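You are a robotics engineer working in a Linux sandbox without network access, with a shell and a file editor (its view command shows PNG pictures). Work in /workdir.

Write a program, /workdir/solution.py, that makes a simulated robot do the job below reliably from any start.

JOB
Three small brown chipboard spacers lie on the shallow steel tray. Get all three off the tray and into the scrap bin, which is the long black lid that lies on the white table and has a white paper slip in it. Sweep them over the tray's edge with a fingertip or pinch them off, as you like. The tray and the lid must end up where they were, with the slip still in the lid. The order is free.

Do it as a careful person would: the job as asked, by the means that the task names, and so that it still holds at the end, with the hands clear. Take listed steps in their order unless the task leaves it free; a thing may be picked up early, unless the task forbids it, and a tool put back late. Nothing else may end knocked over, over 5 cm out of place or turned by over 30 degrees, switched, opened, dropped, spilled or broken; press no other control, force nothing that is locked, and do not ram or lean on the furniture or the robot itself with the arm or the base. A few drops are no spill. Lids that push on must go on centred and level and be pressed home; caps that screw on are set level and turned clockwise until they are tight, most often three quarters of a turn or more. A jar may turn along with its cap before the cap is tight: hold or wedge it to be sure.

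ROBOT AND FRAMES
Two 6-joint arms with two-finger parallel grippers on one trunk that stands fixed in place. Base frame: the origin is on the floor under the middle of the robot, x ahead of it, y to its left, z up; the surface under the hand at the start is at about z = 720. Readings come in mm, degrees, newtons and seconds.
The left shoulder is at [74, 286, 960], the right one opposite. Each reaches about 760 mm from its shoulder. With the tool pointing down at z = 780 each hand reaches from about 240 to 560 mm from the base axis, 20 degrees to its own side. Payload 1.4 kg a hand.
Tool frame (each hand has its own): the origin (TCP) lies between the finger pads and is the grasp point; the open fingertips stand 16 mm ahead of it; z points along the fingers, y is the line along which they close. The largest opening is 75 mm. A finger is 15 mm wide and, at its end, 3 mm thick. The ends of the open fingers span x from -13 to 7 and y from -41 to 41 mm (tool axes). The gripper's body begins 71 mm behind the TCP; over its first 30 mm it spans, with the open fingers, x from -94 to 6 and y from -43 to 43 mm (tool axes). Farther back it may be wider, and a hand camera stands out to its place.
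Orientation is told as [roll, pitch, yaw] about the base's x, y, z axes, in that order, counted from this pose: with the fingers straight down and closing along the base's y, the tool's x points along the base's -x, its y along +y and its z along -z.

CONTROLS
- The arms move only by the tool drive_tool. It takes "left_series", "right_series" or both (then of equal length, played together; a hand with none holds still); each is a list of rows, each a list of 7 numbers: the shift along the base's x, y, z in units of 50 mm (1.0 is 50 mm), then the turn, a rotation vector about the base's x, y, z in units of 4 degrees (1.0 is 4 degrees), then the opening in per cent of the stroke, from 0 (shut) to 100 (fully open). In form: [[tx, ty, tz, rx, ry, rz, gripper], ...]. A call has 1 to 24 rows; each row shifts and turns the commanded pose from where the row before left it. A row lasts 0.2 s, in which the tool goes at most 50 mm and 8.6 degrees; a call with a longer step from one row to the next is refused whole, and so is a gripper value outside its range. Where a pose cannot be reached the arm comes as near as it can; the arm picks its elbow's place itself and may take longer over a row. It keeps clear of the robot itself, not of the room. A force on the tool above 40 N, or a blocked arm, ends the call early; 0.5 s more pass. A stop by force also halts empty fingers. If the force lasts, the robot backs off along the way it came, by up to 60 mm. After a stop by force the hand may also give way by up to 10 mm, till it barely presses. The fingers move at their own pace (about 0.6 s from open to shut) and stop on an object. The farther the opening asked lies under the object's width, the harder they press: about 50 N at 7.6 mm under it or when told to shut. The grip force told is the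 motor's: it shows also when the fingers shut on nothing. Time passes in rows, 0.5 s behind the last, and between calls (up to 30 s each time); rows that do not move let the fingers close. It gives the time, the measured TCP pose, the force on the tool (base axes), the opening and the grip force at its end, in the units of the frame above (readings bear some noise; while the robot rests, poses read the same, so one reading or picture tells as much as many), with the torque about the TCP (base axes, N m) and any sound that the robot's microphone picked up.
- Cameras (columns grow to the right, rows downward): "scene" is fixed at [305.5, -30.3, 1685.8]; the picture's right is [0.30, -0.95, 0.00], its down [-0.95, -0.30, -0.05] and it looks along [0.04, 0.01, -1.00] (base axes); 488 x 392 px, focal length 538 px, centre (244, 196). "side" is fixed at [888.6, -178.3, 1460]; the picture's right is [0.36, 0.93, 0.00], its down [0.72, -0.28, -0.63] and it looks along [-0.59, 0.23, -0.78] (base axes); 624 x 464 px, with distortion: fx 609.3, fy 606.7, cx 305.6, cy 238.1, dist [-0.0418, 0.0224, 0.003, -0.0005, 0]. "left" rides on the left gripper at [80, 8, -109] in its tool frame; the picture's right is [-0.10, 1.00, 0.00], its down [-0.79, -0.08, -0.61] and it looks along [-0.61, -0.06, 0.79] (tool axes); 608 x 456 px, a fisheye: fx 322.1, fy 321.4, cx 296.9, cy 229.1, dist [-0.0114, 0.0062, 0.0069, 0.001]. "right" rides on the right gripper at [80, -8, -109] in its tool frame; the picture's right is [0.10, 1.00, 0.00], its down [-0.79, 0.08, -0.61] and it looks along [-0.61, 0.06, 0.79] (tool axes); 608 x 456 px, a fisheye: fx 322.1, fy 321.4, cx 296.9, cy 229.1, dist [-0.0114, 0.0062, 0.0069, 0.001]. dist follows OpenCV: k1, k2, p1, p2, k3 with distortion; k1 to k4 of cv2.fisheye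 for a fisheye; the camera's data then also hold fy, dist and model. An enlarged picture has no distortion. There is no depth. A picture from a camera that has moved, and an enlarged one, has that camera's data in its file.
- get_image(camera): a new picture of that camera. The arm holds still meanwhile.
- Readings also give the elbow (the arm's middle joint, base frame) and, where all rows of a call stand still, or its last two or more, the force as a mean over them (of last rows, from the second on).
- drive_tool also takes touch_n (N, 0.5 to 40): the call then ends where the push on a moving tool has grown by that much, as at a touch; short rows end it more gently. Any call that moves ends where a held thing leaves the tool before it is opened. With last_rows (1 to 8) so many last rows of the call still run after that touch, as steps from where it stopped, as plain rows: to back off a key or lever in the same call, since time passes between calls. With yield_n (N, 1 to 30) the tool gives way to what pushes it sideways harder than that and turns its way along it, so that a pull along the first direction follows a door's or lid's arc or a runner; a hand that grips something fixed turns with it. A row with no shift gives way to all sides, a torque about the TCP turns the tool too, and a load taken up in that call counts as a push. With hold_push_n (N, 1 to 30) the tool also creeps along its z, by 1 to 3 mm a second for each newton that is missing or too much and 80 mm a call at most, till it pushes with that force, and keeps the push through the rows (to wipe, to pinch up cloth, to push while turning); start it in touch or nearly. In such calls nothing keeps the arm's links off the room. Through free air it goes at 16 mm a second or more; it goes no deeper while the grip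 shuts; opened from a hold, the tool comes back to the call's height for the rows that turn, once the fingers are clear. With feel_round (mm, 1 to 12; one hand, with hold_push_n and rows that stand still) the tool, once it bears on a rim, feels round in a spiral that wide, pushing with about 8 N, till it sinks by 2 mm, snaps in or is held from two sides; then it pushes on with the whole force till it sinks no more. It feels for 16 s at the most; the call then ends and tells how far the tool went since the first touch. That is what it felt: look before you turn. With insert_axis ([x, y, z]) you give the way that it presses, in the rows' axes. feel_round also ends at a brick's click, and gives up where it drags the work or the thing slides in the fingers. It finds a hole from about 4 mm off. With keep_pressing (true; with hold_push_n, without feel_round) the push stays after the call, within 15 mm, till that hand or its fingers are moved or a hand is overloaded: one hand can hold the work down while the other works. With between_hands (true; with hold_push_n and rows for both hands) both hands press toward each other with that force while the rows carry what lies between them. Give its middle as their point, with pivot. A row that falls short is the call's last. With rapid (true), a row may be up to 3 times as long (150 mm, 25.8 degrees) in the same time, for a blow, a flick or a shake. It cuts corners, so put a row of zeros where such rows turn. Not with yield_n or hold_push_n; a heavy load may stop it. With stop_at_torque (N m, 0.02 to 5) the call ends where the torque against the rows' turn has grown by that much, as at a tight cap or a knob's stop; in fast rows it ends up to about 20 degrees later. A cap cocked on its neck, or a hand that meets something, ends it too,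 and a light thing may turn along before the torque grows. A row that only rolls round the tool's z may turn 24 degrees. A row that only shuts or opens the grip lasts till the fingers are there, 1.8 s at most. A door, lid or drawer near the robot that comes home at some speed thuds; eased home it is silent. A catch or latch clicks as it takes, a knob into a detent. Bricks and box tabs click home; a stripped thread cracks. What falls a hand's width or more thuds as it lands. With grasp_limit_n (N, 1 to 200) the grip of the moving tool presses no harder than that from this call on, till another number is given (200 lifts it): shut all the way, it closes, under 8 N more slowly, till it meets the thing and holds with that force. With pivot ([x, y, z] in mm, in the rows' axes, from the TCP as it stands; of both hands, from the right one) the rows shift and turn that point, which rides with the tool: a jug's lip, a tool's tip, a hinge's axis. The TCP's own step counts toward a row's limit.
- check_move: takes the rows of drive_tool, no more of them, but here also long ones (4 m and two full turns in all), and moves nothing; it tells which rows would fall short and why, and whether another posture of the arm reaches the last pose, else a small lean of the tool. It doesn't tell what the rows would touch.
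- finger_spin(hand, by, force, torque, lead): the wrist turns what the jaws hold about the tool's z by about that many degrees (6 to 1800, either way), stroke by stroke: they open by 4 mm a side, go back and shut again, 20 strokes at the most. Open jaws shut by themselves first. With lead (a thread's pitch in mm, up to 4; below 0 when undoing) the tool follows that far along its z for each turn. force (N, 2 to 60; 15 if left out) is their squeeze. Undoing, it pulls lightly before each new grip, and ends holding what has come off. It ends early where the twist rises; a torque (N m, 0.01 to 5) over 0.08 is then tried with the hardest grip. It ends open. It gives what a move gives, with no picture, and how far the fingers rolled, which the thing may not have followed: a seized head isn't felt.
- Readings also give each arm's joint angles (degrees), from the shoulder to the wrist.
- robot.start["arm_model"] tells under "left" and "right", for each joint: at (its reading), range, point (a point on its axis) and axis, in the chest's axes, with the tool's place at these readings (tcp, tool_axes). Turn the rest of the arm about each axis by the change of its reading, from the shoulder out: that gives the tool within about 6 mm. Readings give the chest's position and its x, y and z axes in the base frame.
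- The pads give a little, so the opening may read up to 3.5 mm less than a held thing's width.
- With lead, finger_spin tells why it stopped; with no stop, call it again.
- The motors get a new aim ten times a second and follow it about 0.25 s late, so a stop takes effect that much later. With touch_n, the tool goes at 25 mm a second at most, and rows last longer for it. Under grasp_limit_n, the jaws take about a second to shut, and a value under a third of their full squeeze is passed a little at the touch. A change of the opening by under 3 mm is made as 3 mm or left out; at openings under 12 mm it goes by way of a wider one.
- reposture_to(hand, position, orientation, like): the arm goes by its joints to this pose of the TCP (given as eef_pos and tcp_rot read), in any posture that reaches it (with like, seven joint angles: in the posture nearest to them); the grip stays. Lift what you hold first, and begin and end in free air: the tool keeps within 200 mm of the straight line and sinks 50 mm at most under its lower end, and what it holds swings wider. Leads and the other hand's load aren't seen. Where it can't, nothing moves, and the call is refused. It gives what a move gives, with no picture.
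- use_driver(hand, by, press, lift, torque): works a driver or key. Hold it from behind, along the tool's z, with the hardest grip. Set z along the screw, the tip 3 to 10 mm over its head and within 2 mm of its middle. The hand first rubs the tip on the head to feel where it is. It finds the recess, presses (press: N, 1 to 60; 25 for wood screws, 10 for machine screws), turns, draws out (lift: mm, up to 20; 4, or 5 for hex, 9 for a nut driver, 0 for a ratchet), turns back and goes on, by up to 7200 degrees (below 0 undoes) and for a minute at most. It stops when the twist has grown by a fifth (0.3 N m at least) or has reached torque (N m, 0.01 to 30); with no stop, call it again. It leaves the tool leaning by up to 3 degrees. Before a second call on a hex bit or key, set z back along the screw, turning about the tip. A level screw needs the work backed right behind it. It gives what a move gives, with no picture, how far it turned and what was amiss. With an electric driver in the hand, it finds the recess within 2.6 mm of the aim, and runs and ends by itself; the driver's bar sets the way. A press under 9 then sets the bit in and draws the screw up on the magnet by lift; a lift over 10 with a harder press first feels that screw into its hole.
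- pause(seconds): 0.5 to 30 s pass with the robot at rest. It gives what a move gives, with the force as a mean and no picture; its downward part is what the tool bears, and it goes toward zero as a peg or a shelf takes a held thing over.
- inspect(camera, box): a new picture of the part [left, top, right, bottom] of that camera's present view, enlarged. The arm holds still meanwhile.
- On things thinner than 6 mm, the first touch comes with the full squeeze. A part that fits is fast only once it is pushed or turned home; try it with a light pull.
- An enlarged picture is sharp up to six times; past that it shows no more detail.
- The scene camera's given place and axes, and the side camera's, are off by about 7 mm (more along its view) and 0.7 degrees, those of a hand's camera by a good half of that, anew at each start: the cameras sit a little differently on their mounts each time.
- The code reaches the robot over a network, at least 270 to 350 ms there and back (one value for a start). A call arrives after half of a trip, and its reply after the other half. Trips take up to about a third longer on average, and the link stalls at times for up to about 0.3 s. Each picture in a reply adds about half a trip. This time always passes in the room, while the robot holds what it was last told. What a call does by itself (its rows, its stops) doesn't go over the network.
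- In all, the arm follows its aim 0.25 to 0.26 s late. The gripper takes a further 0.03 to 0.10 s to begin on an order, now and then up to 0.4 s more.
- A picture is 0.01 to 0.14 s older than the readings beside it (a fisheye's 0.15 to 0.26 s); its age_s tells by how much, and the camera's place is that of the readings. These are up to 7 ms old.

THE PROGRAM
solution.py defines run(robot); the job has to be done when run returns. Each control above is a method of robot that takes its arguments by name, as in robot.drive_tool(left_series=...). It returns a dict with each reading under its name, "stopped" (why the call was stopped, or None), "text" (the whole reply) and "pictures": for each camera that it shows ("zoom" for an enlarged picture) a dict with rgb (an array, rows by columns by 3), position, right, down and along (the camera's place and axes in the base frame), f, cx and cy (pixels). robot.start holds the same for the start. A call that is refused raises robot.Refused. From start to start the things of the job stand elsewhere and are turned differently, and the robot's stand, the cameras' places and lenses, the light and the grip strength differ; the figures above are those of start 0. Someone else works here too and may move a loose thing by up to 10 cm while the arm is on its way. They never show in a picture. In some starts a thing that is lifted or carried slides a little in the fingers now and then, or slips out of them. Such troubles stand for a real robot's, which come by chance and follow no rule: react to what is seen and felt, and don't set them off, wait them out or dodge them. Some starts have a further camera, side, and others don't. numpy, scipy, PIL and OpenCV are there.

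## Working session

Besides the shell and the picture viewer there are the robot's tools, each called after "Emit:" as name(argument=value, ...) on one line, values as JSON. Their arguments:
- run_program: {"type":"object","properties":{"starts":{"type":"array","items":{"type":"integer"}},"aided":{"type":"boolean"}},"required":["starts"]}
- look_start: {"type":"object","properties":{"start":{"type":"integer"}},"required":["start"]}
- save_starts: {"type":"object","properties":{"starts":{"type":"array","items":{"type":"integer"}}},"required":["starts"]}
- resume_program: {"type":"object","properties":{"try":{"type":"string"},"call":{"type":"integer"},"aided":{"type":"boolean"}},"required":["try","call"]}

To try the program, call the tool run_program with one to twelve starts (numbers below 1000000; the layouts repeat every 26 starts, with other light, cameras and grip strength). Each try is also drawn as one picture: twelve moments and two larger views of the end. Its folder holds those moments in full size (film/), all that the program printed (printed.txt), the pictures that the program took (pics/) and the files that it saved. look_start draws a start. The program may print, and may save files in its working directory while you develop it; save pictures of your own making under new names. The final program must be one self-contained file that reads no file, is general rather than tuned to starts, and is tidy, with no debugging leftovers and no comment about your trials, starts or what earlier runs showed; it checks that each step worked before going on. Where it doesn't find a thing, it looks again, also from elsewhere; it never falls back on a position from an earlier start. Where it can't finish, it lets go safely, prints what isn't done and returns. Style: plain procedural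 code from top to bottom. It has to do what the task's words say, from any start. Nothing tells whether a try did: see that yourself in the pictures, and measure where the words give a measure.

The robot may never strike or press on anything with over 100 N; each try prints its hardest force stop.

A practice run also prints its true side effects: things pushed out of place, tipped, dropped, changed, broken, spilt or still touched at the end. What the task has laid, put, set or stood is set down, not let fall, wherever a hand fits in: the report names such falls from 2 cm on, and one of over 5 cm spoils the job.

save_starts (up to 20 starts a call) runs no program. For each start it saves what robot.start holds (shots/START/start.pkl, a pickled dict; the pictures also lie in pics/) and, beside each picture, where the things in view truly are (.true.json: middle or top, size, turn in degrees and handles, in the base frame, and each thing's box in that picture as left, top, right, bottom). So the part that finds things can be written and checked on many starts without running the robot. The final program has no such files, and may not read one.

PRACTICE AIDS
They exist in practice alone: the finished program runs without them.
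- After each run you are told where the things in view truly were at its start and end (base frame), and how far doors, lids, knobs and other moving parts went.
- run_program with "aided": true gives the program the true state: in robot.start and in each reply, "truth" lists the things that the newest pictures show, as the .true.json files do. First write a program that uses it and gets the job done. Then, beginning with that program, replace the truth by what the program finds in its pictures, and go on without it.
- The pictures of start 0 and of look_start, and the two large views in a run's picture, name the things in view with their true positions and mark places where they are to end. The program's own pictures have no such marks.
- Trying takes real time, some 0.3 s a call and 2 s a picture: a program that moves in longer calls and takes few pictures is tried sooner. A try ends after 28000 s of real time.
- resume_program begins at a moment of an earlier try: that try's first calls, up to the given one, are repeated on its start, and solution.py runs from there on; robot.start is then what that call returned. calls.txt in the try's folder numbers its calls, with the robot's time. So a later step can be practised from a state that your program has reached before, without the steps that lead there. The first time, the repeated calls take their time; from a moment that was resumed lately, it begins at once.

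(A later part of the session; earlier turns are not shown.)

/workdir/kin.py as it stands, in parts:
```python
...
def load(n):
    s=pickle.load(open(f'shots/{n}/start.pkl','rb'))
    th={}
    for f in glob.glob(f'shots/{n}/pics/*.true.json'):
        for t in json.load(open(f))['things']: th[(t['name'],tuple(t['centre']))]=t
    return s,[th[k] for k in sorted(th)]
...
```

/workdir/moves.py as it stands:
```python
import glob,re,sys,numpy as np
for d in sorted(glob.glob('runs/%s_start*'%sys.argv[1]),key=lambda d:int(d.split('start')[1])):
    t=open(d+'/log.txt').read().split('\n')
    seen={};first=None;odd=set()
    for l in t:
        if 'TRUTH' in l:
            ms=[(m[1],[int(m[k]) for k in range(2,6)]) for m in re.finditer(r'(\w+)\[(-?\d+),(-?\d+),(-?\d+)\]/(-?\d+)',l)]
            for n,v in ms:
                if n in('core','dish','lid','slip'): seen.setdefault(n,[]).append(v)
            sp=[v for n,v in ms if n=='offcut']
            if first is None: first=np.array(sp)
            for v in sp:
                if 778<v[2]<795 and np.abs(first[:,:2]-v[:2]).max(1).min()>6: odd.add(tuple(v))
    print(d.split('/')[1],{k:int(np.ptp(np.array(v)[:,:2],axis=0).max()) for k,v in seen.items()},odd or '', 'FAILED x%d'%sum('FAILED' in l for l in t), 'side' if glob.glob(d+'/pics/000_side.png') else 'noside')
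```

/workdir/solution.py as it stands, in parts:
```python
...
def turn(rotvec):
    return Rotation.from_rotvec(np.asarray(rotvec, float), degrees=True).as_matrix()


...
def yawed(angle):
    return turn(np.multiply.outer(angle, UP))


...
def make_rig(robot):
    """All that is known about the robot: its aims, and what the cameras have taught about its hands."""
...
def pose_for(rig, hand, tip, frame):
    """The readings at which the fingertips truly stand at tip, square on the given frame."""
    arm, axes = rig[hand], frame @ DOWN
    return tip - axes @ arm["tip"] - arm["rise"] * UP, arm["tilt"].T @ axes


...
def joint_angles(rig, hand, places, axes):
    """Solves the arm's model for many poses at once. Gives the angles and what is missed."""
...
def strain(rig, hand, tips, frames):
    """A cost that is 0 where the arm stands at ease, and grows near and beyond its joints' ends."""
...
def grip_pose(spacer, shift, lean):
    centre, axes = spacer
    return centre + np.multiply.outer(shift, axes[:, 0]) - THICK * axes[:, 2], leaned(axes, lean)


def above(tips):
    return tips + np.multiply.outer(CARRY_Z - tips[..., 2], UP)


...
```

Emit:
run_program(starts=[1054,2095,3136,4177,5218,6259,7300,8341,9382,10423,11464,12505], aided=true)

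```text
start 1054: the program ran to its end; ended at 282 s after 145 calls; force stops 0; side effects: none; picture: runs/010_start1054/film.png
truly, at the start (base frame, mm): chipboard offcut middle [323.0, 84.0, 782.0], turned 78.0 degrees; long black lid middle [507.0, 105.0, 748.0], turned 78.0 degrees; chipboard offcut middle [336.0, 143.0, 782.0], turned 78.0 degrees; chipboard offcut middle [349.0, 202.0, 782.0], turned 78.0 degrees; steel glue dish middle [336.0, 143.0, 783.0], turned -12.0 degrees; empty tape core middle [487.0, -220.0, 729.0], turned 90.0 degrees; white paper slip middle [579.0, 141.0, 725.0], its own corners [[618.0, 107.0, 724.0], [628.0, 156.0, 724.0], [540.0, 175.0, 724.0], [530.0, 127.0, 724.0]], 100% lying open
truly, at the end (base frame, mm): chipboard offcut middle [440.0, 142.0, 726.0], turned 77.0 degrees; long black lid middle [507.0, 105.0, 748.0], turned 78.0 degrees; chipboard offcut middle [435.0, 98.0, 726.0], turned 76.0 degrees; chipboard offcut middle [525.0, 85.0, 726.0], turned 76.0 degrees; steel glue dish middle [335.0, 143.0, 783.0], turned -12.0 degrees; white paper slip middle [579.0, 141.0, 725.0], its own corners [[618.0, 107.0, 724.0], [628.0, 156.0, 724.0], [540.0, 176.0, 724.0], [530.0, 127.0, 724.0]], 100% lying open; empty tape core middle [487.0, -220.0, 729.0], turned 90.0 degrees
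end (2, 3)

start 2095: the program ran to its end; ended at 159 s after 94 calls; force stops 0; side effects: none; picture: runs/010_start2095/film.png
truly, at the start (base frame, mm): chipboard offcut middle [265.0, 61.0, 782.0], turned 86.0 degrees; long black lid middle [443.0, 109.0, 748.0], turned 86.0 degrees; chipboard offcut middle [269.0, 120.0, 782.0], turned 86.0 degrees; chipboard offcut middle [272.0, 180.0, 782.0], turned 86.0 degrees; steel glue dish middle [269.0, 120.0, 783.0], turned -4.0 degrees; empty tape core middle [304.0, -270.0, 729.0], turned 90.0 degrees; white paper slip middle [509.0, 156.0, 725.0], its own corners [[552.0, 128.0, 724.0], [555.0, 178.0, 724.0], [465.0, 184.0, 724.0], [462.0, 134.0, 724.0]], 100% lying open
truly, at the end (base frame, mm): chipboard offcut middle [365.0, 69.0, 726.0], turned -86.0 degrees; long black lid middle [443.0, 109.0, 748.0], turned 86.0 degrees; chipboard offcut middle [375.0, 144.0, 726.0], turned 86.0 degrees; chipboard offcut middle [373.0, 86.0, 730.0], turned 85.0 degrees; empty tape core middle [304.0, -270.0, 729.0], turned 90.0 degrees; steel glue dish middle [268.0, 120.0, 783.0], turned -3.0 degrees
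end (0, 2)

start 3136: the program ran to its end; ended at 207 s after 114 calls; force stops 0; side effects: none; picture: runs/010_start3136/film.png
truly, at the start (base frame, mm): chipboard offcut middle [384.0, -156.0, 782.0], turned 131.0 degrees; long black lid middle [478.0, 3.0, 748.0], turned 131.0 degrees; chipboard offcut middle [345.0, -111.0, 782.0], turned 131.0 degrees; chipboard offcut middle [306.0, -65.0, 782.0], turned 131.0 degrees; steel glue dish middle [345.0, -111.0, 783.0], turned 41.0 degrees; white paper slip middle [492.0, 82.0, 725.0], its own corners [[543.0, 93.0, 724.0], [510.0, 130.0, 724.0], [442.0, 72.0, 724.0], [475.0, 34.0, 724.0]], 100% lying open; empty tape core middle [450.0, -416.0, 729.0], turned 90.0 degrees
truly, at the end (base frame, mm): chipboard offcut middle [449.0, -60.0, 726.0], turned 130.0 degrees; long black lid middle [480.0, 2.0, 748.0], turned 130.0 degrees; chipboard offcut middle [407.0, -21.0, 726.0], turned 130.0 degrees; chipboard offcut middle [494.0, 15.0, 726.0], turned 129.0 degrees; empty tape core middle [450.0, -416.0, 729.0], turned 90.0 degrees; steel glue dish middle [347.0, -113.0, 783.0], turned 40.0 degrees
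end (0, 3)

start 4177: the program ran to its end; ended at 174 s after 99 calls; force stops 0; side effects: none; picture: runs/010_start4177/film.png
truly, at the start (base frame, mm): chipboard offcut middle [460.0, -183.0, 782.0], turned -176.0 degrees; long black lid middle [387.0, -13.0, 748.0], turned -176.0 degrees; chipboard offcut middle [400.0, -187.0, 782.0], turned -176.0 degrees; chipboard offcut middle [340.0, -192.0, 782.0], turned -176.0 degrees; white paper slip middle [332.0, 46.0, 725.0], its own corners [[353.0, 92.0, 724.0], [303.0, 89.0, 724.0], [310.0, -1.0, 724.0], [360.0, 3.0, 724.0]], 100% lying open; steel glue dish middle [400.0, -187.0, 783.0], turned 94.0 degrees; empty tape core middle [500.0, -369.0, 729.0], turned 90.0 degrees
truly, at the end (base frame, mm): chipboard offcut middle [379.0, -12.0, 726.0], turned -173.0 degrees; long black lid middle [387.0, -13.0, 748.0], turned -176.0 degrees; chipboard offcut middle [398.0, -84.0, 726.0], turned -175.0 degrees; chipboard offcut middle [379.0, 66.0, 726.0], turned -122.0 degrees; steel glue dish middle [405.0, -188.0, 783.0], turned 94.0 degrees; empty tape core middle [500.0, -369.0, 729.0], turned 90.0 degrees
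end (0, 3)

start 5218: the program ran to its end; ended at 150 s after 89 calls; force stops 0; side effects: none; picture: runs/010_start5218/film.png
truly, at the start (base frame, mm): chipboard offcut middle [268.0, -280.0, 782.0], turned 97.0 degrees; long black lid middle [433.0, -198.0, 748.0], turned 97.0 degrees; chipboard offcut middle [260.0, -220.0, 782.0], turned 97.0 degrees; chipboard offcut middle [252.0, -161.0, 782.0], turned 97.0 degrees; steel glue dish middle [260.0, -220.0, 783.0], turned 7.0 degrees; empty tape core middle [450.0, -453.0, 729.0], turned 90.0 degrees; white paper slip middle [489.0, -139.0, 725.0], its own corners [[536.0, -158.0, 724.0], [530.0, -109.0, 724.0], [441.0, -120.0, 724.0], [447.0, -170.0, 724.0]], 100% lying open
truly, at the end (base frame, mm): chipboard offcut middle [442.0, -200.0, 726.0], turned 98.0 degrees; long black lid middle [432.0, -195.0, 748.0], turned 97.0 degrees; chipboard offcut middle [347.0, -167.0, 726.0], turned 98.0 degrees; chipboard offcut middle [370.0, -220.0, 726.0], turned 103.0 degrees; steel glue dish middle [258.0, -219.0, 783.0], turned 7.0 degrees; empty tape core middle [450.0, -453.0, 729.0], turned 90.0 degrees
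end (0, 3)

start 6259: the program ran to its end; ended at 333 s after 184 calls; force stops 0; side effects: cube dish is still touched; picture: runs/010_start6259/film.png
truly, at the start (base frame, mm): chipboard offcut middle [467.0, -115.0, 782.0], turned -165.0 degrees; long black lid middle [363.0, 38.0, 748.0], turned -165.0 degrees; chipboard offcut middle [409.0, -131.0, 782.0], turned -165.0 degrees; chipboard offcut middle [351.0, -146.0, 782.0], turned -165.0 degrees; steel glue dish middle [409.0, -131.0, 783.0], turned 105.0 degrees; empty tape core middle [315.0, -270.0, 729.0], turned 90.0 degrees; white paper slip middle [298.0, 85.0, 725.0], its own corners [[310.0, 135.0, 724.0], [262.0, 122.0, 724.0], [285.0, 35.0, 724.0], [334.0, 48.0, 724.0]], 100% lying open
truly, at the end (base frame, mm): chipboard offcut middle [467.0, -116.0, 782.0], turned -165.0 degrees; long black lid middle [363.0, 38.0, 748.0], turned -165.0 degrees; chipboard offcut middle [401.0, -136.0, 782.0], turned -163.0 degrees; chipboard offcut middle [350.0, -148.0, 782.0], turned -164.0 degrees; steel glue dish middle [409.0, -132.0, 783.0], turned 105.0 degrees; empty tape core middle [315.0, -270.0, 729.0], turned 90.0 degrees; white paper slip middle [298.0, 85.0, 725.0], its own corners [[310.0, 135.0, 724.0], [262.0, 121.0, 724.0], [286.0, 35.0, 724.0], [334.0, 48.0, 724.0]], 100% lying open; strapped black board pack middle [557.0, -31.0, 448.0], turned 90.0 degrees
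end (3, 0)

start 7300: the program ran to its end; ended at 173 s after 105 calls; force stops 0; side effects: none; picture: runs/010_start7300/film.png
truly, at the start (base frame, mm): chipboard offcut middle [439.0, 339.0, 782.0], turned 1.0 degrees; long black lid middle [503.0, 166.0, 748.0], turned 1.0 degrees; chipboard offcut middle [499.0, 341.0, 782.0], turned 1.0 degrees; chipboard offcut middle [559.0, 342.0, 782.0], turned 1.0 degrees; steel glue dish middle [499.0, 341.0, 783.0], turned -89.0 degrees; empty tape core middle [450.0, -98.0, 729.0], turned 90.0 degrees; white paper slip middle [555.0, 105.0, 725.0], its own corners [[531.0, 59.0, 724.0], [581.0, 60.0, 724.0], [579.0, 150.0, 724.0], [529.0, 149.0, 724.0]], 100% lying open
truly, at the end (base frame, mm): chipboard offcut middle [467.0, 225.0, 726.0], turned 1.0 degrees; long black lid middle [498.0, 160.0, 748.0], turned 2.0 degrees; chipboard offcut middle [513.0, 220.0, 726.0], turned 1.0 degrees; chipboard offcut middle [523.0, 112.0, 746.0], turned -6.0 degrees; steel glue dish middle [475.0, 232.0, 763.0], turned -130.0 degrees
end (0, 1)

start 8341: the program ran to its end; ended at 164 s after 97 calls; force stops 0; side effects: none; picture: runs/010_start8341/film.png
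truly, at the start (base frame, mm): chipboard offcut middle [267.0, 136.0, 782.0], turned 21.0 degrees; long black lid middle [386.0, -5.0, 748.0], turned 21.0 degrees; chipboard offcut middle [323.0, 158.0, 782.0], turned 21.0 degrees; chipboard offcut middle [378.0, 180.0, 782.0], turned 21.0 degrees; steel glue dish middle [323.0, 158.0, 783.0], turned -69.0 degrees; white paper slip middle [456.0, -45.0, 725.0], its own corners [[449.0, -96.0, 724.0], [496.0, -78.0, 724.0], [463.0, 6.0, 724.0], [416.0, -12.0, 724.0]], 100% lying open; empty tape core middle [312.0, -320.0, 729.0], turned 90.0 degrees
truly, at the end (base frame, mm): chipboard offcut middle [378.0, 68.0, 726.0], turned 21.0 degrees; long black lid middle [386.0, -5.0, 748.0], turned 21.0 degrees; chipboard offcut middle [335.0, 53.0, 726.0], turned 21.0 degrees; chipboard offcut middle [365.0, -23.0, 726.0], turned 21.0 degrees; empty tape core middle [312.0, -320.0, 729.0], turned 90.0 degrees; steel glue dish middle [325.0, 160.0, 783.0], turned -69.0 degrees
end (0, 3)

start 9382: the program ran to its end; ended at 163 s after 95 calls; force stops 0; side effects: none; picture: runs/010_start9382/film.png
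truly, at the start (base frame, mm): chipboard offcut middle [273.0, 91.0, 782.0], turned 69.0 degrees; long black lid middle [458.0, 84.0, 748.0], turned 69.0 degrees; chipboard offcut middle [295.0, 147.0, 782.0], turned 69.0 degrees; chipboard offcut middle [316.0, 203.0, 782.0], turned 69.0 degrees; steel glue dish middle [295.0, 147.0, 783.0], turned -21.0 degrees; empty tape core middle [353.0, -270.0, 729.0], turned 90.0 degrees; white paper slip middle [535.0, 109.0, 725.0], its own corners [[568.0, 70.0, 724.0], [585.0, 116.0, 724.0], [501.0, 149.0, 724.0], [484.0, 102.0, 724.0]], 100% lying open
truly, at the end (base frame, mm): chipboard offcut middle [455.0, 64.0, 726.0], turned 68.0 degrees; long black lid middle [458.0, 84.0, 748.0], turned 69.0 degrees; chipboard offcut middle [389.0, 87.0, 726.0], turned 68.0 degrees; chipboard offcut middle [398.0, 135.0, 726.0], turned 68.0 degrees; empty tape core middle [353.0, -270.0, 729.0], turned 90.0 degrees; steel glue dish middle [293.0, 148.0, 783.0], turned -21.0 degrees
end (0, 3)

start 10423: the program ran to its end; ended at 163 s after 93 calls; force stops 0; side effects: none; picture: runs/010_start10423/film.png
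truly, at the start (base frame, mm): chipboard offcut middle [280.0, -52.0, 782.0], turned 102.0 degrees; long black lid middle [439.0, 43.0, 748.0], turned 102.0 degrees; chipboard offcut middle [268.0, 7.0, 782.0], turned 102.0 degrees; chipboard offcut middle [256.0, 66.0, 782.0], turned 102.0 degrees; steel glue dish middle [268.0, 7.0, 783.0], turned 12.0 degrees; white paper slip middle [490.0, 105.0, 725.0], its own corners [[539.0, 90.0, 724.0], [529.0, 139.0, 724.0], [441.0, 121.0, 724.0], [451.0, 72.0, 724.0]], 100% lying open; empty tape core middle [450.0, -215.0, 729.0], turned 90.0 degrees
truly, at the end (base frame, mm): chipboard offcut middle [371.0, 8.0, 726.0], turned 101.0 degrees; long black lid middle [439.0, 42.0, 748.0], turned 102.0 degrees; chipboard offcut middle [358.0, 54.0, 726.0], turned 102.0 degrees; chipboard offcut middle [444.0, 25.0, 726.0], turned 101.0 degrees
end (0, 3)

start 11464: the program ran to its end; ended at 161 s after 93 calls; force stops 0; side effects: none; picture: runs/010_start11464/film.png
truly, at the start (base frame, mm): chipboard offcut middle [265.0, 155.0, 782.0], turned 90.0 degrees; long black lid middle [440.0, 213.0, 748.0], turned 90.0 degrees; chipboard offcut middle [265.0, 215.0, 782.0], turned 90.0 degrees; chipboard offcut middle [266.0, 275.0, 782.0], turned 90.0 degrees; steel glue dish middle [265.0, 215.0, 783.0], turned 0.0 degrees; empty tape core middle [335.0, -220.0, 729.0], turned 90.0 degrees; white paper slip middle [503.0, 263.0, 725.0], its own corners [[548.0, 238.0, 724.0], [548.0, 288.0, 724.0], [458.0, 289.0, 724.0], [458.0, 239.0, 724.0]], 100% lying open
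truly, at the end (base frame, mm): chipboard offcut middle [466.0, 190.0, 726.0], turned 88.0 degrees; long black lid middle [440.0, 215.0, 748.0], turned 90.0 degrees; chipboard offcut middle [371.0, 197.0, 726.0], turned 92.0 degrees; chipboard offcut middle [374.0, 243.0, 726.0], turned 93.0 degrees; steel glue dish middle [264.0, 215.0, 783.0], turned 0.0 degrees; empty tape core middle [335.0, -220.0, 729.0], turned 90.0 degrees
end (0, 3)

start 12505: the program ran to its end; ended at 309 s after 172 calls; force stops 0; side effects: cube dish is still touched; picture: runs/010_start12505/film.png
truly, at the start (base frame, mm): chipboard offcut middle [304.0, 70.0, 782.0], turned 26.0 degrees; long black lid middle [435.0, -60.0, 748.0], turned 26.0 degrees; chipboard offcut middle [358.0, 97.0, 782.0], turned 26.0 degrees; chipboard offcut middle [412.0, 123.0, 782.0], turned 26.0 degrees; steel glue dish middle [358.0, 97.0, 783.0], turned -64.0 degrees; white paper slip middle [508.0, -94.0, 725.0], its own corners [[506.0, -145.0, 724.0], [550.0, -123.0, 724.0], [511.0, -42.0, 724.0], [466.0, -64.0, 724.0]], 100% lying open
truly, at the end (base frame, mm): chipboard offcut middle [304.0, 71.0, 782.0], turned 26.0 degrees; long black lid middle [435.0, -60.0, 748.0], turned 26.0 degrees; chipboard offcut middle [358.0, 97.0, 782.0], turned 26.0 degrees; chipboard offcut middle [412.0, 124.0, 782.0], turned 26.0 degrees; steel glue dish middle [358.0, 97.0, 783.0], turned -64.0 degrees; white paper slip middle [508.0, -94.0, 725.0], its own corners [[506.0, -145.0, 724.0], [551.0, -123.0, 724.0], [511.0, -42.0, 724.0], [466.0, -64.0, 724.0]], 100% lying open; empty tape core middle [450.0, -414.0, 729.0], turned 90.0 degrees; strapped black board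 pack middle [557.0, -31.0, 448.0], turned 90.0 degrees
end (3, 0)
```

```bash
cd /workdir && python3 moves.py 010; cut -c1-215 runs/010_start7300/log.txt | tail -48
```

```text
010_start1054 {'dish': 1, 'lid': 0, 'core': 0, 'slip': 0}  FAILED x9 side
010_start2095 {'core': 0, 'dish': 1, 'lid': 0, 'slip': 0}  FAILED x0 side
010_start3136 {'core': 0, 'dish': 2, 'lid': 2, 'slip': 0}  FAILED x0 side
010_start4177 {'core': 0, 'dish': 5, 'lid': 0, 'slip': 1}  FAILED x0 side
010_start5218 {'core': 0, 'dish': 2, 'lid': 3, 'slip': 3}  FAILED x0 side
010_start6259 {'core': 0, 'dish': 1, 'lid': 0, 'slip': 0} {(401, -136, 782, -163)} FAILED x12 side
010_start7300 {'dish': 139, 'lid': 6, 'slip': 24, 'core': 0}  FAILED x0 side
010_start8341 {'core': 0, 'dish': 2, 'lid': 0, 'slip': 0}  FAILED x0 side
010_start9382 {'core': 0, 'dish': 2, 'lid': 0, 'slip': 1}  FAILED x0 side
010_start10423 {'lid': 1, 'core': 0, 'dish': 3, 'slip': 0}  FAILED x0 side
010_start11464 {'core': 0, 'dish': 3, 'lid': 4, 'slip': 2}  FAILED x0 side
010_start12505 {'core': 0, 'lid': 0, 'dish': 0, 'slip': 0}  FAILED x12 side
      101.5 left aim [469.9 237.8 844.9] read [465.8, 240.4, 835.2] [-5.5, 0.1, -90.5] tip [462.3 240.7 822.5] F [-0.2, 0.9, -2.9] w 39.4 q4 78.5  
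      104.9 left aim [ 190.  460. 1000.] read [188.4, 460.5, 993.1] [-0.5, 0.3, 0.2] tip [189.5 457.3 980.3] F [1.7, 0.7, -0.1] w 74.9 q4 108.6  
   TRUTH dish[498,342,783]/-89 lid[502,166,748]/1 offcut[471,231,726]/1 offcut[518,226,726]/0 offcut[558,343,782]/1
   lid/tray [854.1 465.  776. ] 0.38 0.45
   lid/tray [509.9 163.7 776. ] 0.84 0.9
   lid/tray [854.5 465.1 776. ] 0.38 0.45
survey lid [509.9 163.7 776. ] tray [506.1 337.4 790. ] slip True todo [567.5 339.7 784. ] done [526.5 224.5 728. ] [479.3 228.6 728. ]
   option left [567.5 339.7 784. ] 92 106.8 9.6
      111.9 left aim [563.8 355.1 833.8] read [560.1, 356.9, 827.9] [5.3, -19.0, 90.0] tip [563.  362.4 816. ] F [-3.1, 0.2, 0.3] w 42.0 q4 22.2  
   sighted [573.3 339.6 784. ] off [ 5.8 -0.2  0. ] tilt [ 0.8 -3.6 -0. ] rise 0.9
   TRUTH dish[498,342,783]/-89 lid[502,166,748]/1 offcut[471,231,726]/1 offcut[518,226,726]/0 offcut[558,343,782]/1 slip[554,105,725]/0
   hand: tray [2.7 0.6] 0.93
   hand: lid [2.5 1.9] 0.35
   grip plan 103.2 21.0 -20.0 42.0
      122.2 left aim [574.1 353.8 828.5] read [576.3, 354.5, 831.4] [0.7, -19.6, 90.4] tip [580.2 360.1 817.4] F [-12.1, -0.8, -0.6] w 42.0 q4 27.5  
   off [-1.  -7.8 40.3] twist [-2.5 -0.2  0.7]
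      127.2 left aim [566.8 355.1 805.4] read [567.2, 356.1, 809.1] [4.0, -19.4, 88.5] tip [570.4 361.6 794.9] F [-12.0, -0.6, -0.7] w 42.0 q4 29.5  
   off [-0.6 -2.5 18.7] twist [-0.3 -0.1 -0.4]
      132.4 left aim [566.8 355.1 783.7] read [566.8, 355.4, 795.4] [4.1, -19.4, 88.3] tip [570.  360.9 781.2] F [-3.6, -0.1, 4.7] w 42.0 q4 33.0  
      133.7 left aim [566.8 355.1 779.7] read [566.1, 355.6, 795.2] [4.1, -19.4, 88.2] tip [569.3 361.1 781. ] F [-0.5, -0.4, 5.0] w 42.0 q4 33.8  
   touch 3.1
      134.7 left aim [566.8 355.1 782.7] read [566.1, 355.8, 795.2] [4.1, -19.4, 88.2] tip [569.3 361.3 781. ] F [-1.8, 0.1, 5.3] w 42.0 q4 33.8  
      136.7 left aim [566.8 355.1 782.7] read [566.2, 356.3, 795.4] [4.4, -19.4, 87.9] tip [569.3 361.8 781.2] F [3.5, -0.3, 5.2] w 29.3 q4 32.5  
      138.6 left aim [566.8 355.1 846.2] read [556.1, 354.5, 814.1] [7.7, -19.0, 86.7] tip [558.4 359.9 799.7] F [0.3, -1.0, -1.6] w 29.3 q4 19.3  
   held False [-18.7   0.4   7.6] [-0.2 20.2  0.8] tip [ 0.  -3.2 16. ]
   lay plan 9.8 [497.1 154.  727.3] [ 12.  -12.  -48.7] [ -5.  -27.9 157. ]
      148.1 left aim [492.2 150.  836.2] read [493.1, 163.1, 821.6] [2.5, -20.6, 68.0] tip [498.5 167.6 807.7] F [-8.3, 5.0, 1.5] w 29.3 q4 69.9  
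   TRUTH core[450,-98,729]/90 dish[472,203,765]/-112/tilt18 lid[498,160,748]/2 offcut[467,225,726]/1 offcut[486,139,812]/-20/tilt13 offcut[513,220,726]/1 slip[552,81,725]/0
   hand: tray [23.   3.1] 0.34
   hand: lid [18.8  1.2] 0.3
      154.4 left aim [495.3 145.2 794.2] read [494.3, 146.0, 779.2] [3.9, -17.9, 67.0] tip [499.1 150.  765. ] F [-8.4, 4.1, 2.2] w 29.3 q4 67.6  
      156.1 left aim [493.2 149.2 768.4] read [496.4, 145.9, 775.8] [2.5, -18.0, 67.2] tip [501.6 149.7 761.7] F [4.2, -1.7, 10.6] w 29.3 q4 69.5  
      158.9 left aim [493.2 149.2 731. ] read [514.9, 137.6, 766.5] [-2.1, -17.9, 68.4] tip [521.2 140.9 752.6] F [-2.4, -0.2, 17.2] w 29.3 q4 69.4  
      160.1 left aim [493.2 149.2 727. ] read [519.2, 135.1, 763.9] [-3.2, -18.0, 68.7] tip [525.7 138.4 750.1] F [-3.7, 0.6, 17.4] w 29.3 q4 69.4  
      161.4 left aim [493.2 149.2 723. ] read [520.7, 134.9, 763.2] [-3.5, -18.1, 68.8] tip [527.3 138.2 749.5] F [-5.0, 1.6, 19.2] w 29.3 q4 69.4  
   laid 22.2 [ 30.2 -15.8  22.2]
      162.4 left aim [493.2 149.2 726. ] read [521.3, 134.4, 763.0] [-3.7, -18.1, 68.9] tip [527.9 137.6 749.3] F [-3.8, 1.0, 17.6] w 29.3 q4 69.4  
      163.6 left aim [493.2 149.2 726. ] read [529.2, 130.1, 761.2] [-5.8, -18.1, 69.5] tip [536.3 133.1 747.7] F [-3.1, 0.3, 16.0] w 38.9 q4 69.3  
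      166.4 left aim [493.2 149.2 845.5] read [485.4, 150.3, 817.0] [4.9, -17.9, 66.7] tip [490.  154.4 802.7] F [-3.4, 0.8, -2.3] w 39.1 q4 66.9  
      169.7 left aim [ 190.  460. 1000.] read [185.0, 456.9, 977.4] [-0.2, 0.3, 0.2] tip [185.9 453.8 962.2] F [0.2, -1.6, -1.6] w 74.9 q4 113.2  
      170.7 left aim [ 190.  460. 1000.] read [190.3, 461.5, 1001.1] [0.0, 0.2, 0.1] tip [191.2 458.5 985.9] F [-2.5, -3.6, -3.0] w 74.9 q4 106.6  
   TRUTH dish[475,232,763]/-130/tilt18 lid[498,160,748]/2 offcut[467,225,726]/1 offcut[513,220,726]/1 offcut[523,112,746]/-6/tilt35
   lid/tray [854.4 465.7 776. ] 0.38 0.45
   lid/tray [506.5 157.4 776. ] 0.78 0.47
   lid/tray [853.5 464.5 776. ] 0.38 0.45
   TRUTH dish[475,232,763]/-130/tilt18 lid[498,160,748]/2 offcut[467,225,726]/1 offcut[513,220,726]/1 offcut[523,112,746]/-6/tilt35
   lid/tray [497.9 153.5 776. ] 0.73 0.64
   lid/tray [497.7 154.6 776. ] 0.74 0.38
```

View /workdir/runs/010_start7300/film.png

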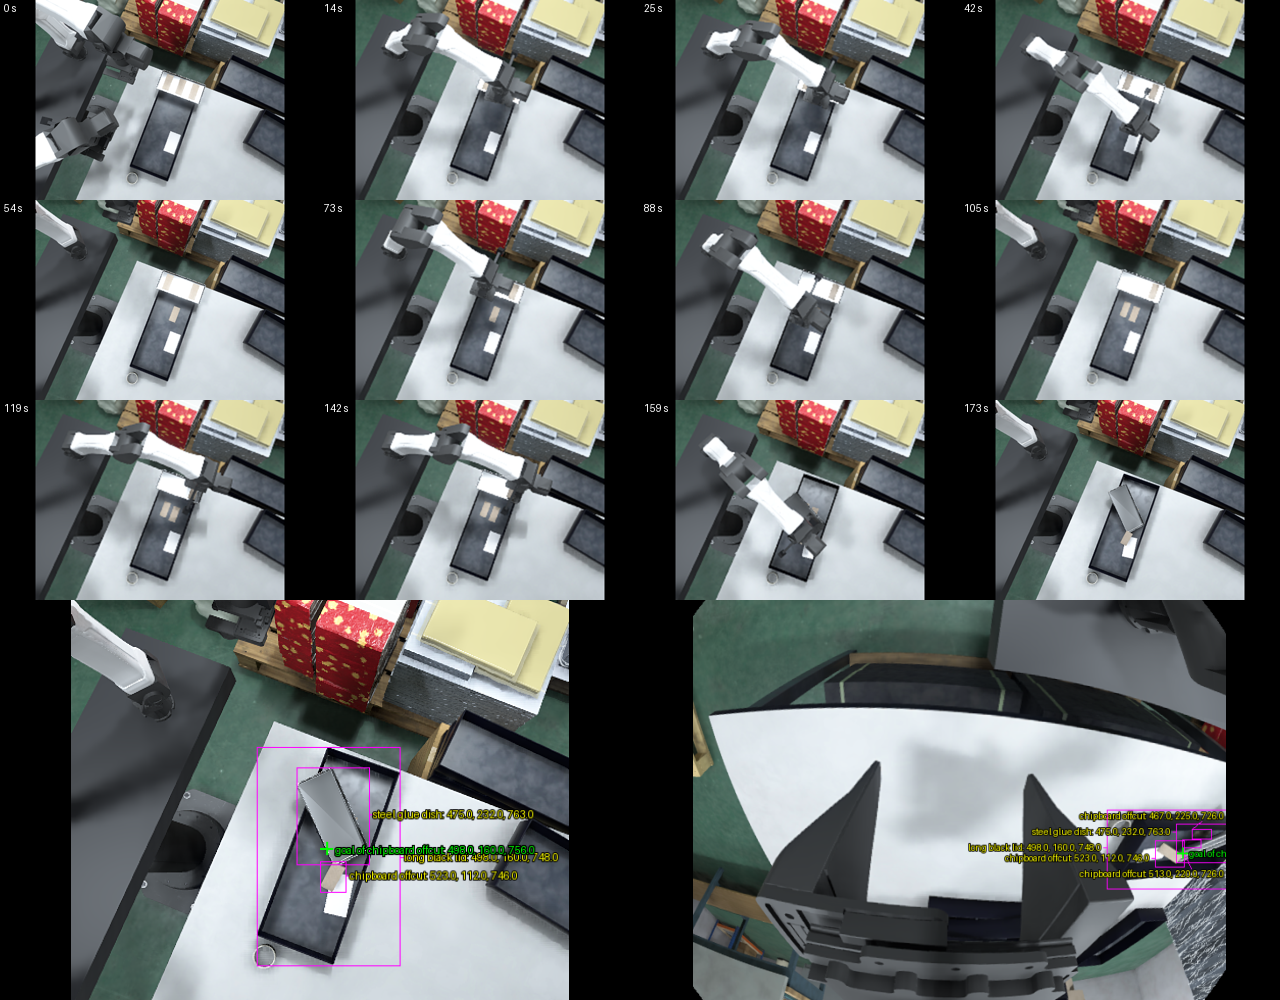

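```bash
cd /workdir && cat t7.py; grep -v " aim " runs/010_start7300/log.txt | grep -E "option|survey|plan" | cut -c1-200 | head -20; python3 - <<'E'
from kin import *
for n in (0,6,11,13,20):
    s,th=load(n); print(n,s['chest position'],s['chest axes'],s['arm_model']['left']['point'][0],s['arm_model']['left']['range'])
    print([(t['centre'],t['yaw']) for t in th if 'chip' in t['name']])
E
```

```text
import sys,time,types
exec(open('solution.py').read())
from kin import load
np.set_printoptions(precision=0,suppress=True,linewidth=200)
_p=print
for n in (map(int,sys.argv[1:]) if sys.argv[1:] else range(26)):
    s,th=load(n)
    rig=make_rig(types.SimpleNamespace(start=s))
    sp=[(np.array(t['centre'])+[0,0,2],yawed(t['yaw']+90)) for t in th if 'chip' in t['name']]
    l=[t for t in th if 'lid' in t['name']][0];sl=[t for t in th if 'slip' in t['name']][0]
    lid=(np.array([*l['centre'][:2],776]),yawed(l['yaw']+90))
    sc=dict(lid=lid,tray=(np.array([*sp[1][0][:2],790]),yawed(l['yaw'])),slip=(np.array(sl['centre']),lid[1]),todo=sp,done=[])
    out=[];t0=time.time()
    while sc['todo']:
        print=lambda *a:None
        h,x=choose(rig,sc);rig[h]['levelled']=True
        g=plan_grip(rig,h,sc,x)
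        t,f=grip_pose(x,g[1],g[2]);held=carried(x,(t,f),(np.zeros(3),np.eye(3)))
        c,t,f=plan_lay(rig,h,sc,f,held)
        d=carried(held,(np.zeros(3),np.eye(3)),(t,f))
        sc['todo']=[y for y in sc['todo'] if apart(y,x)[0]>1];sc['done'].append((d[0],yawed(yaw_of(d[1]))))
        u=(d[0]-sc['tray'][0])@lid[1]
        out.append(f"{h[0]}{yaw_of(x[1]):.0f} g{g[0]:.0f}({g[1]:.0f},{g[2]:.0f},{g[3]:.0f}) l{c:.0f}({abs(u[0]):.0f},{u[1]:.0f},{wrap(yaw_of(d[1])-yaw_of(x[1])):.0f},{np.degrees(np.arccos(min(1,d[1][2,2]))):.0f})")
    _p(n,' | '.join(out),round(time.time()-t0,1))
survey lid [511.  163.6 776. ] tray [507.3 337.3 790. ] slip True todo [446.9 337.7 784. ] [508.7 337.7 784. ] [568.6 339.6 784. ] done
   option left [508.7 337.7 784. ] 92 4.0 5.6
   option left [508.7 337.7 784. ] -88 4.0 3.2
   grip plan 0.0 0.0 0.0 54.0
   lay plan 3.5 [518.3 229.8 724.4] [-60.   24.  -51.6] [ 0.5 -0.5  0.1]
survey lid [511.1 163.6 776. ] tray [507.4 337.3 790. ] slip True todo [449.  337.7 784. ] [568.7 339.6 784. ] done [527.8 222.3 728. ]
   option left [449.  337.7 784. ] 92 8.0 6.7
   option left [449.  337.7 784. ] -88 8.0 5.4
   grip plan 8.0 0.0 0.0 46.0
   lay plan 5.9 [469.5 239.5 724.9] [-72.  -24.  -51.1] [ 0.2 -0.4  0.5]
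survey lid [509.9 163.7 776. ] tray [506.1 337.4 790. ] slip True todo [567.5 339.7 784. ] done [526.5 224.5 728. ] [479.3 228.6 728. ]
   option left [567.5 339.7 784. ] 92 106.8 9.6
   grip plan 103.2 21.0 -20.0 42.0
   lay plan 9.8 [497.1 154.  727.3] [ 12.  -12.  -48.7] [ -5.  -27.9 157. ]
0 [0.1, -0.0, 960.0] [[1.0, 0.0, 0.0], [0.0, 1.0, 0.0], [0.0, 0.0, 1.0]] [60.0, 300.0, -40.9] [[-148.0, 173.0], [-88.0, 118.0], [0.0, 0.0], [2.0, 175.0], [-88.0, 88.0], [2.0, 178.0], [-118.0, 118.0]]
[([426.0, -149.0, 782.0], -176.0), ([485.0, -144.0, 782.0], -176.0), ([545.0, -140.0, 782.0], -176.0)]
6 [-0.2, -0.1, 959.9] [[1.0, 0.0004, 0.0], [-0.0004, 1.0, 0.0], [0.0, 0.0, 1.0]] [60.0, 300.0, -40.9] [[-148.0, 173.0], [-88.0, 118.0], [0.0, 0.0], [2.0, 175.0], [-88.0, 88.0], [2.0, 178.0], [-118.0, 118.0]]
[([471.0, 251.0, 782.0], -26.0), ([525.0, 225.0, 782.0], -26.0), ([579.0, 198.0, 782.0], -26.0)]
11 [0.1, -0.1, 960.1] [[1.0, 0.0004, 0.0], [-0.0004, 1.0, 0.0], [0.0, 0.0, 1.0]] [60.0, 300.0, -40.9] [[-148.0, 173.0], [-88.0, 118.0], [0.0, 0.0], [2.0, 175.0], [-88.0, 88.0], [2.0, 178.0], [-118.0, 118.0]]
[([393.0, 28.0, 782.0], 107.0), ([411.0, -29.0, 782.0], 107.0), ([429.0, -87.0, 782.0], 107.0)]
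13 [-0.2, 0.0, 960.0] [[1.0, 0.0, 0.0], [0.0, 1.0, 0.0], [0.0, 0.0, 1.0]] [60.0, 300.0, -40.9] [[-148.0, 173.0], [-88.0, 118.0], [0.0, 0.0], [2.0, 175.0], [-88.0, 88.0], [2.0, 178.0], [-118.0, 118.0]]
[([505.0, 383.0, 782.0], -46.0), ([547.0, 340.0, 782.0], -46.0), ([589.0, 297.0, 782.0], -46.0)]
20 [0.1, -0.0, 960.0] [[1.0, 0.0, 0.0], [0.0, 1.0, 0.0], [0.0, 0.0, 1.0]] [60.0, 300.0, -40.9] [[-148.0, 173.0], [-88.0, 118.0], [0.0, 0.0], [2.0, 175.0], [-88.0, 88.0], [2.0, 178.0], [-118.0, 118.0]]
[([439.0, 339.0, 782.0], 1.0), ([499.0, 341.0, 782.0], 1.0), ([559.0, 342.0, 782.0], 1.0)]
```

```bash
cd /workdir && for r in 6259 12505; do echo == $r; cut -c1-200 runs/010_start$r/log.txt | head -42 | tail -38; done
```

```text
== 6259
   lid/tray [352.3  35.6 776. ] 0.65 0.98
survey lid [351.9  35.  776. ] tray [ 397.1 -131.4  790. ] slip True todo [ 338.5 -146.7  784. ] [ 396.4 -131.3  784. ] [ 454.2 -113.9  784. ] done
   option right [ 396.4 -131.3  784. ] 104 4.0 3.2
   option right [ 396.4 -131.3  784. ] -76 4.0 13.9
      13.9 right aim [ 396.4 -131.3  838. ] read [395.7, -134.1, 838.2] [-0.2, -0.1, 103.2] tip [ 395.7 -134.1  822.2] F [-2.4, -1.7, 0.6] w 54.1 q4 97.4  
   sighted [ 403.6 -113.6  784. ] off [ 7.2 17.7  0. ] tilt [-0.1  4.1  0. ] rise 4.6
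   TRUTH core[315,-270,729]/90 dish[409,-131,783]/105 lid[363,38,748]/-165 offcut[351,-146,782]/-165 offcut[409,-131,782]/-165 offcut[467,-115,782]/-165 slip[298,85,725]/0
   hand: tray [1.3 1.9] 0.89
   hand: lid [13.8  2.5] 0.21
   grip plan 0.0 0.0 0.0 54.0
      20.4 right aim [ 404.3 -110.8  808.2] read [407.2, -110.1, 812.9] [-4.2, 1.1, 110.5] tip [ 407.3 -110.   801.5] F [1.2, 0.1, 1.3] w 54.1 q4 99.1  
   off [ 2.3 -3.1 20.2] twist [ 0.  -0.4  0.6]
      24.2 right aim [ 404.3 -110.8  785. ] read [407.7, -109.6, 800.7] [-4.3, 1.1, 110.6] tip [ 407.8 -109.5  789.3] F [-1.6, -0.2, 7.0] w 54.1 q4 99.8  
      25.4 right aim [ 404.3 -110.8  781. ] read [407.9, -109.9, 800.3] [-4.3, 1.3, 110.6] tip [ 408.  -109.8  788.9] F [-1.0, 0.0, 8.7] w 54.1 q4 99.8  
   touch 7.7
FAILED pinch
      27.4 right aim [ 404.3 -110.8  843.4] read [401.5, -115.0, 836.3] [-2.5, 1.8, 110.7] tip [ 401.2 -115.2  824.9] F [-2.0, -1.6, -2.3] w 54.1 q4 96.8  
      31.4 right aim [ 190. -460. 1000.] read [189.6, -460.8, 998.9] [-0.5, 0.1, 0.4] tip [ 188.4 -461.   987.5] F [-0.6, 3.0, -1.5] w 75.0 q4 107.7  
   TRUTH core[315,-270,729]/90 dish[409,-131,783]/105 lid[363,38,748]/-165 offcut[351,-147,782]/-165 offcut[409,-131,782]/-165 offcut[467,-115,782]/-165
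   lid/tray [351.2  37.4 776. ] 0.66 0.98
   lid/tray [352.3  35.6 776. ] 0.65 0.98
survey lid [351.2  37.4 776. ] tray [ 394.4 -130.9  790. ] slip True todo [ 337.9 -146.3  784. ] [ 395.8 -130.9  784. ] [ 453.6 -115.5  784. ] done
   option right [ 395.8 -130.9  784. ] 104 0.0 3.2
   option right [ 395.8 -130.9  784. ] -76 0.0 13.9
      39.9 right aim [ 395.8 -130.9  833.4] read [395.3, -132.9, 835.5] [-4.2, 0.8, 103.4] tip [ 395.3 -132.9  824.1] F [-4.9, -3.8, -1.0] w 54.1 q4 102.4  
   sighted [ 404.3 -113.4  784. ] off [ 8.5 17.5  0. ] tilt [0.  4.3 0. ] rise 3.7
   TRUTH core[315,-270,729]/90 dish[409,-131,783]/105 lid[363,38,748]/-165 offcut[351,-147,782]/-165 offcut[409,-131,782]/-165 offcut[467,-115,782]/-165 slip[298,85,725]/0
   hand: tray [2.5 1.2] 0.88
   hand: lid [16.2  1.9] 0.22
   grip plan 0.0 0.0 0.0 54.0
      47.6 right aim [ 404.3 -111.8  807.6] read [406.4, -110.7, 813.3] [-4.7, 1.3, 110.0] tip [ 406.6 -110.6  801. ] F [0.0, -0.9, 1.9] w 54.1 q4 99.8  
   off [ 2.1 -2.4 20.3] twist [-0.5 -0.2  0.1]
      51.4 right aim [ 404.3 -111.8  784.3] read [406.3, -110.0, 800.9] [-4.8, 1.6, 110.2] tip [ 406.5 -109.9  788.6] F [-1.6, -0.6, 8.5] w 54.1 q4 100.7  
      52.7 right aim [ 404.3 -111.8  780.3] read [406.4, -110.2, 800.6] [-4.8, 1.6, 110.2] tip [ 406.6 -110.1  788.3] F [-1.1, -0.2, 9.7] w 54.1 q4 100.7  
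   touch 7.6
FAILED pinch
      54.7 right aim [ 404.3 -111.8  844.3] read [402.0, -114.9, 837.1] [-3.0, 2.1, 110.2] tip [ 401.8 -115.1  824.8] F [-0.8, -0.3, -2.6] w 54.1 q4 97.2  
      58.7 right aim [ 190. -460. 1000.] read [189.5, -460.3, 997.4] [-0.2, 0.3, 0.3] tip [ 188.2 -460.3  985.2] F [-2.0, 4.4, -4.0] w 75.0 q4 107.8  
== 12505
   lid/tray [ 488.9 -133.9  776. ] 0.53 0.36
   lid/tray [442.4 -40.3 776. ] 0.81 0.68
survey lid [442.4 -40.3 776. ] tray [364.9 108.2 790. ] slip True todo [307.1  99.8 784. ] [367.1 111.4 784. ] [421.3 138.5 784. ] done
   option left [367.1 111.4 784. ] -64 4.0 3.4
      13.1 left aim [367.1 111.4 838. ] read [365.4, 114.8, 839.2] [-0.2, -0.1, -63.7] tip [365.4 114.8 823.2] F [-4.3, 4.2, 0.2] w 54.0 q4 94.4  
   sighted [358.7  90.  784. ] off [ -8.4 -21.4   0. ] tilt [ 0.5 -0.4  0. ] rise 12.3
   TRUTH core[450,-414,729]/90 dish[358,97,783]/-64 lid[435,-60,748]/26 offcut[304,70,782]/26 offcut[358,97,782]/26 offcut[412,123,782]/26 slip[508,-94,725]/0
   hand: tray [5.2 0.6] 0.86
   hand: lid [13.8  3.1] 0.24
   grip plan 0.0 0.0 0.0 54.0
      21.6 left aim [359.3  87.3 799.7] read [361.5, 87.4, 803.9] [0.0, -0.5, -61.8] tip [361.7  87.4 800.2] F [-3.8, 3.3, 2.5] w 54.0 q4 93.5  
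   off [ 3.6  2.7 19.8] twist [ 0.5 -0.1 -0.6]
      25.6 left aim [359.3  87.3 776.8] read [362.3, 86.6, 795.6] [0.0, -0.6, -61.9] tip [362.5  86.6 791.9] F [-0.1, 1.1, 9.7] w 54.0 q4 94.0  
      26.8 left aim [359.3  87.3 772.8] read [362.4, 86.7, 795.3] [0.0, -0.6, -61.8] tip [362.6  86.7 791.6] F [-1.0, 1.6, 11.2] w 54.0 q4 94.0  
   touch 11.4
FAILED pinch
      28.9 left aim [359.3  87.3 835.7] read [356.9, 90.4, 827.9] [-0.6, 0.9, -61.8] tip [356.7  90.7 824.2] F [0.8, -0.4, -2.5] w 54.0 q4 91.4  
      32.2 left aim [ 190.  460. 1000.] read [188.1, 460.9, 999.6] [0.2, 0.3, 0.1] tip [188.1 461.1 995.9] F [-2.6, -2.7, -2.5] w 75.0 q4 107.4  
   TRUTH core[450,-414,729]/90 lid[435,-60,748]/26 offcut[304,70,782]/26 offcut[358,97,782]/26 offcut[412,123,782]/26
   lid/tray [442.2 -41.7 776. ] 0.77 0.69
   lid/tray [ 488.9 -133.9  776. ] 0.53 0.36
   lid/tray [443.  -41.4 776. ] 0.82 0.69
survey lid [443.  -41.4 776. ] tray [364.4 109.4 790. ] slip True todo [313.4  87.1 784. ] [367.6 112.3 784. ] [421.9 137.4 784. ] done
   option left [367.6 112.3 784. ] -64 0.0 3.4
      40.0 left aim [367.6 112.3 825.7] read [366.6, 115.9, 827.6] [-0.6, -0.6, -63.5] tip [366.6 115.8 823.9] F [-5.8, 3.2, 0.5] w 54.0 q4 95.7  
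   sighted [358.7  89.6 784. ] off [ -9.  -22.7   0. ] tilt [ 0.6 -0.6  0. ] rise 12.4
   TRUTH core[450,-414,729]/90 dish[358,97,783]/-64 lid[435,-60,748]/26 offcut[304,70,782]/26 offcut[358,97,782]/26 offcut[412,123,782]/26 slip[508,-94,725]/0
   hand: tray [4.5 0.6] 0.82
   hand: lid [5.  2.5] 0.23
   grip plan 0.0 0.0 0.0 54.0
      47.1 left aim [359.3  86.4 798.6] read [360.9, 86.5, 804.9] [-0.8, -0.3, -62.0] tip [360.9  86.5 801.3] F [1.2, 0.2, 0.9] w 54.0 q4 92.9  
   off [ 4.6  1.7 20.8] twist [-0.4 -0.1 -0.9]
      51.1 left aim [359.3  86.4 774.8] read [361.0, 86.0, 795.3] [-0.6, -0.2, -62.0] tip [361.   86.  791.7] F [-0.3, 0.7, 9.4] w 54.0 q4 93.4  
      52.4 left aim [359.3  86.4 770.8] read [361.1, 86.1, 795.0] [-0.6, -0.2, -62.0] tip [361.1  86.1 791.4] F [-0.3, 0.2, 11.3] w 54.0 q4 93.4  
   touch 11.0
FAILED pinch
      54.5 left aim [359.3  86.4 835.6] read [356.6, 91.5, 829.7] [-1.2, 1.2, -61.8] tip [356.3  91.8 826.1] F [-3.8, 2.1, -1.3] w 54.0 q4 90.8  
      58.0 left aim [ 190.  460. 1000.] read [186.5, 460.0, 999.3] [0.2, 0.1, -0.1] tip [186.6 460.2 995.7] F [-0.8, -0.9, -1.7] w 75.0 q4 107.8  
```

```bash
cd /workdir && grep -E "sighted" runs/010_start7300/log.txt; cat > t10.py <<'E'
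import types
from solution import *
from kin import load
np.set_printoptions(precision=0,suppress=True,linewidth=200)
s,th=load(20)
rig=make_rig(types.SimpleNamespace(start=s))
print(s['arm_model']['left']['at'])
for tilt in([0,0,0],[0.8,-3.6,0]):
  rig['left']['tilt']=turn(tilt)
  for yaw in(92,-88):
    for lean in(-20,-8,0,8):
        tip,fr=grip_pose((np.array([567.5,339.7,784]),yawed(yaw)),np.array([0.]),np.array([lean*1.]))
        print(tilt,yaw,lean,*joint_angles(rig,'left',*pose_for(rig,'left',tip,fr)),strain(rig,'left',tip,fr),*joint_angles(rig,'left',*pose_for(rig,'left',above(tip),fr)),strain(rig,'left',above(tip),fr))
E
python3 t10.py; python3 - <<'E'
from PIL import Image
import glob
fs=['runs/010_start12505/pics/000_left.png','runs/010_start6259/pics/000_right.png','runs/009_start11/pics/000_left.png','runs/010_start7300/pics/000_right.png']
M=Image.new('RGB',(1600,1200))
for i,f in enumerate(fs):
    M.paste(Image.open(f).convert('RGB').crop((100,130,500,430)).resize((800,600),Image.BICUBIC),((i%2)*800,(i//2)*600))
M.save('view/m.png')
E
```

```text
   sighted [497.8 344.2 784. ] off [-11.    6.6   0. ] tilt [ 0.5 -4.4  0. ] rise 4.5
   sighted [436.7 343.4 784. ] off [-12.2   5.7   0. ] tilt [ 0.7 -4.3 -0. ] rise 3.2
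   sighted [573.3 339.6 784. ] off [ 5.8 -0.2  0. ] tilt [ 0.8 -3.6 -0. ] rise 0.9
[-28.45, 11.8, 0.0, 82.21, 86.74, 90.21, -28.12]
[0, 0, 0] 92 -20 [[ -2.  65.   0.  47.  69. 110.  90.]] [0.] [0.] [[ -2.  63.   0.  39.  77. 110.  90.]] [0.] [2.]
[0, 0, 0] 92 -8 [[-7. 65.  0. 46. 68. 98. 85.]] [0.] [0.] [[-7. 64.  0. 38. 77. 98. 85.]] [0.] [2.]
[0, 0, 0] 92 0 [[-9. 67.  0. 44. 70. 90. 83.]] [0.] [1.] [[-9. 66.  0. 36. 78. 90. 83.]] [0.] [4.]
[0, 0, 0] 92 8 [[-12.  69.   0.  40.  72.  82.  80.]] [0.] [2.] [[-12.  69.   0.  31.  81.  82.  80.]] [0.] [11.]
[0, 0, 0] -88 -20 [[ -7.  66.   0.  43.  72.  70. -95.]] [0.] [1.] [[ -7.  66.   0.  35.  81.  70. -95.]] [0.] [8.]
[0, 0, 0] -88 -8 [[ -2.  65.   0.  47.  69.  82. -90.]] [0.] [0.] [[ -2.  64.   0.  39.  77.  82. -90.]] [0.] [2.]
[0, 0, 0] -88 0 [[  0.  65.   0.  47.  68.  90. -88.]] [0.] [0.] [[  0.  64.   0.  40.  77.  90. -88.]] [0.] [2.]
[0, 0, 0] -88 8 [[  3.  67.   0.  46.  69.  98. -85.]] [0.] [0.] [[  3.  65.   0.  39.  77.  98. -85.]] [0.] [2.]
[0.8, -3.6, 0] 92 -20 [[ -2.  72.   0.  31.  80. 109.  90.]] [0.] [7.] [[ -2.  75.   0.  16.  88. 109.  90.]] [23.] [284.]
[0.8, -3.6, 0] 92 -8 [[-7. 73.  0. 30. 80. 98. 85.]] [0.] [9.] [[-7. 76.  0. 15. 88. 98. 85.]] [22.] [271.]
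[0.8, -3.6, 0] 92 0 [[-9. 76.  0. 25. 83. 90. 83.]] [0.] [19.] [[-9. 76.  0. 15. 88. 90. 83.]] [23.] [281.]
[0.8, -3.6, 0] 92 8 [[-12.  82.   0.  14.  88.  82.  80.]] [3.] [78.] [[-12.  75.   0.  20.  88.  82.  80.]] [37.] [414.]
[0.8, -3.6, 0] -88 -20 [[ -7.  77.   0.  23.  86.  70. -95.]] [0.] [37.] [[ -7.  76.   0.  15.  88.  70. -95.]] [35.] [403.]
[0.8, -3.6, 0] -88 -8 [[ -3.  73.   0.  31.  80.  81. -91.]] [0.] [9.] [[ -3.  75.   0.  16.  88.  81. -91.]] [25.] [304.]
[0.8, -3.6, 0] -88 0 [[  0.  73.   0.  32.  79.  89. -88.]] [0.] [6.] [[  0.  75.   0.  16.  88.  89. -88.]] [21.] [255.]
[0.8, -3.6, 0] -88 8 [[  3.  74.   0.  31.  80.  97. -85.]] [0.] [8.] [[  3.  76.   0.  16.  88.  97. -85.]] [20.] [246.]
```

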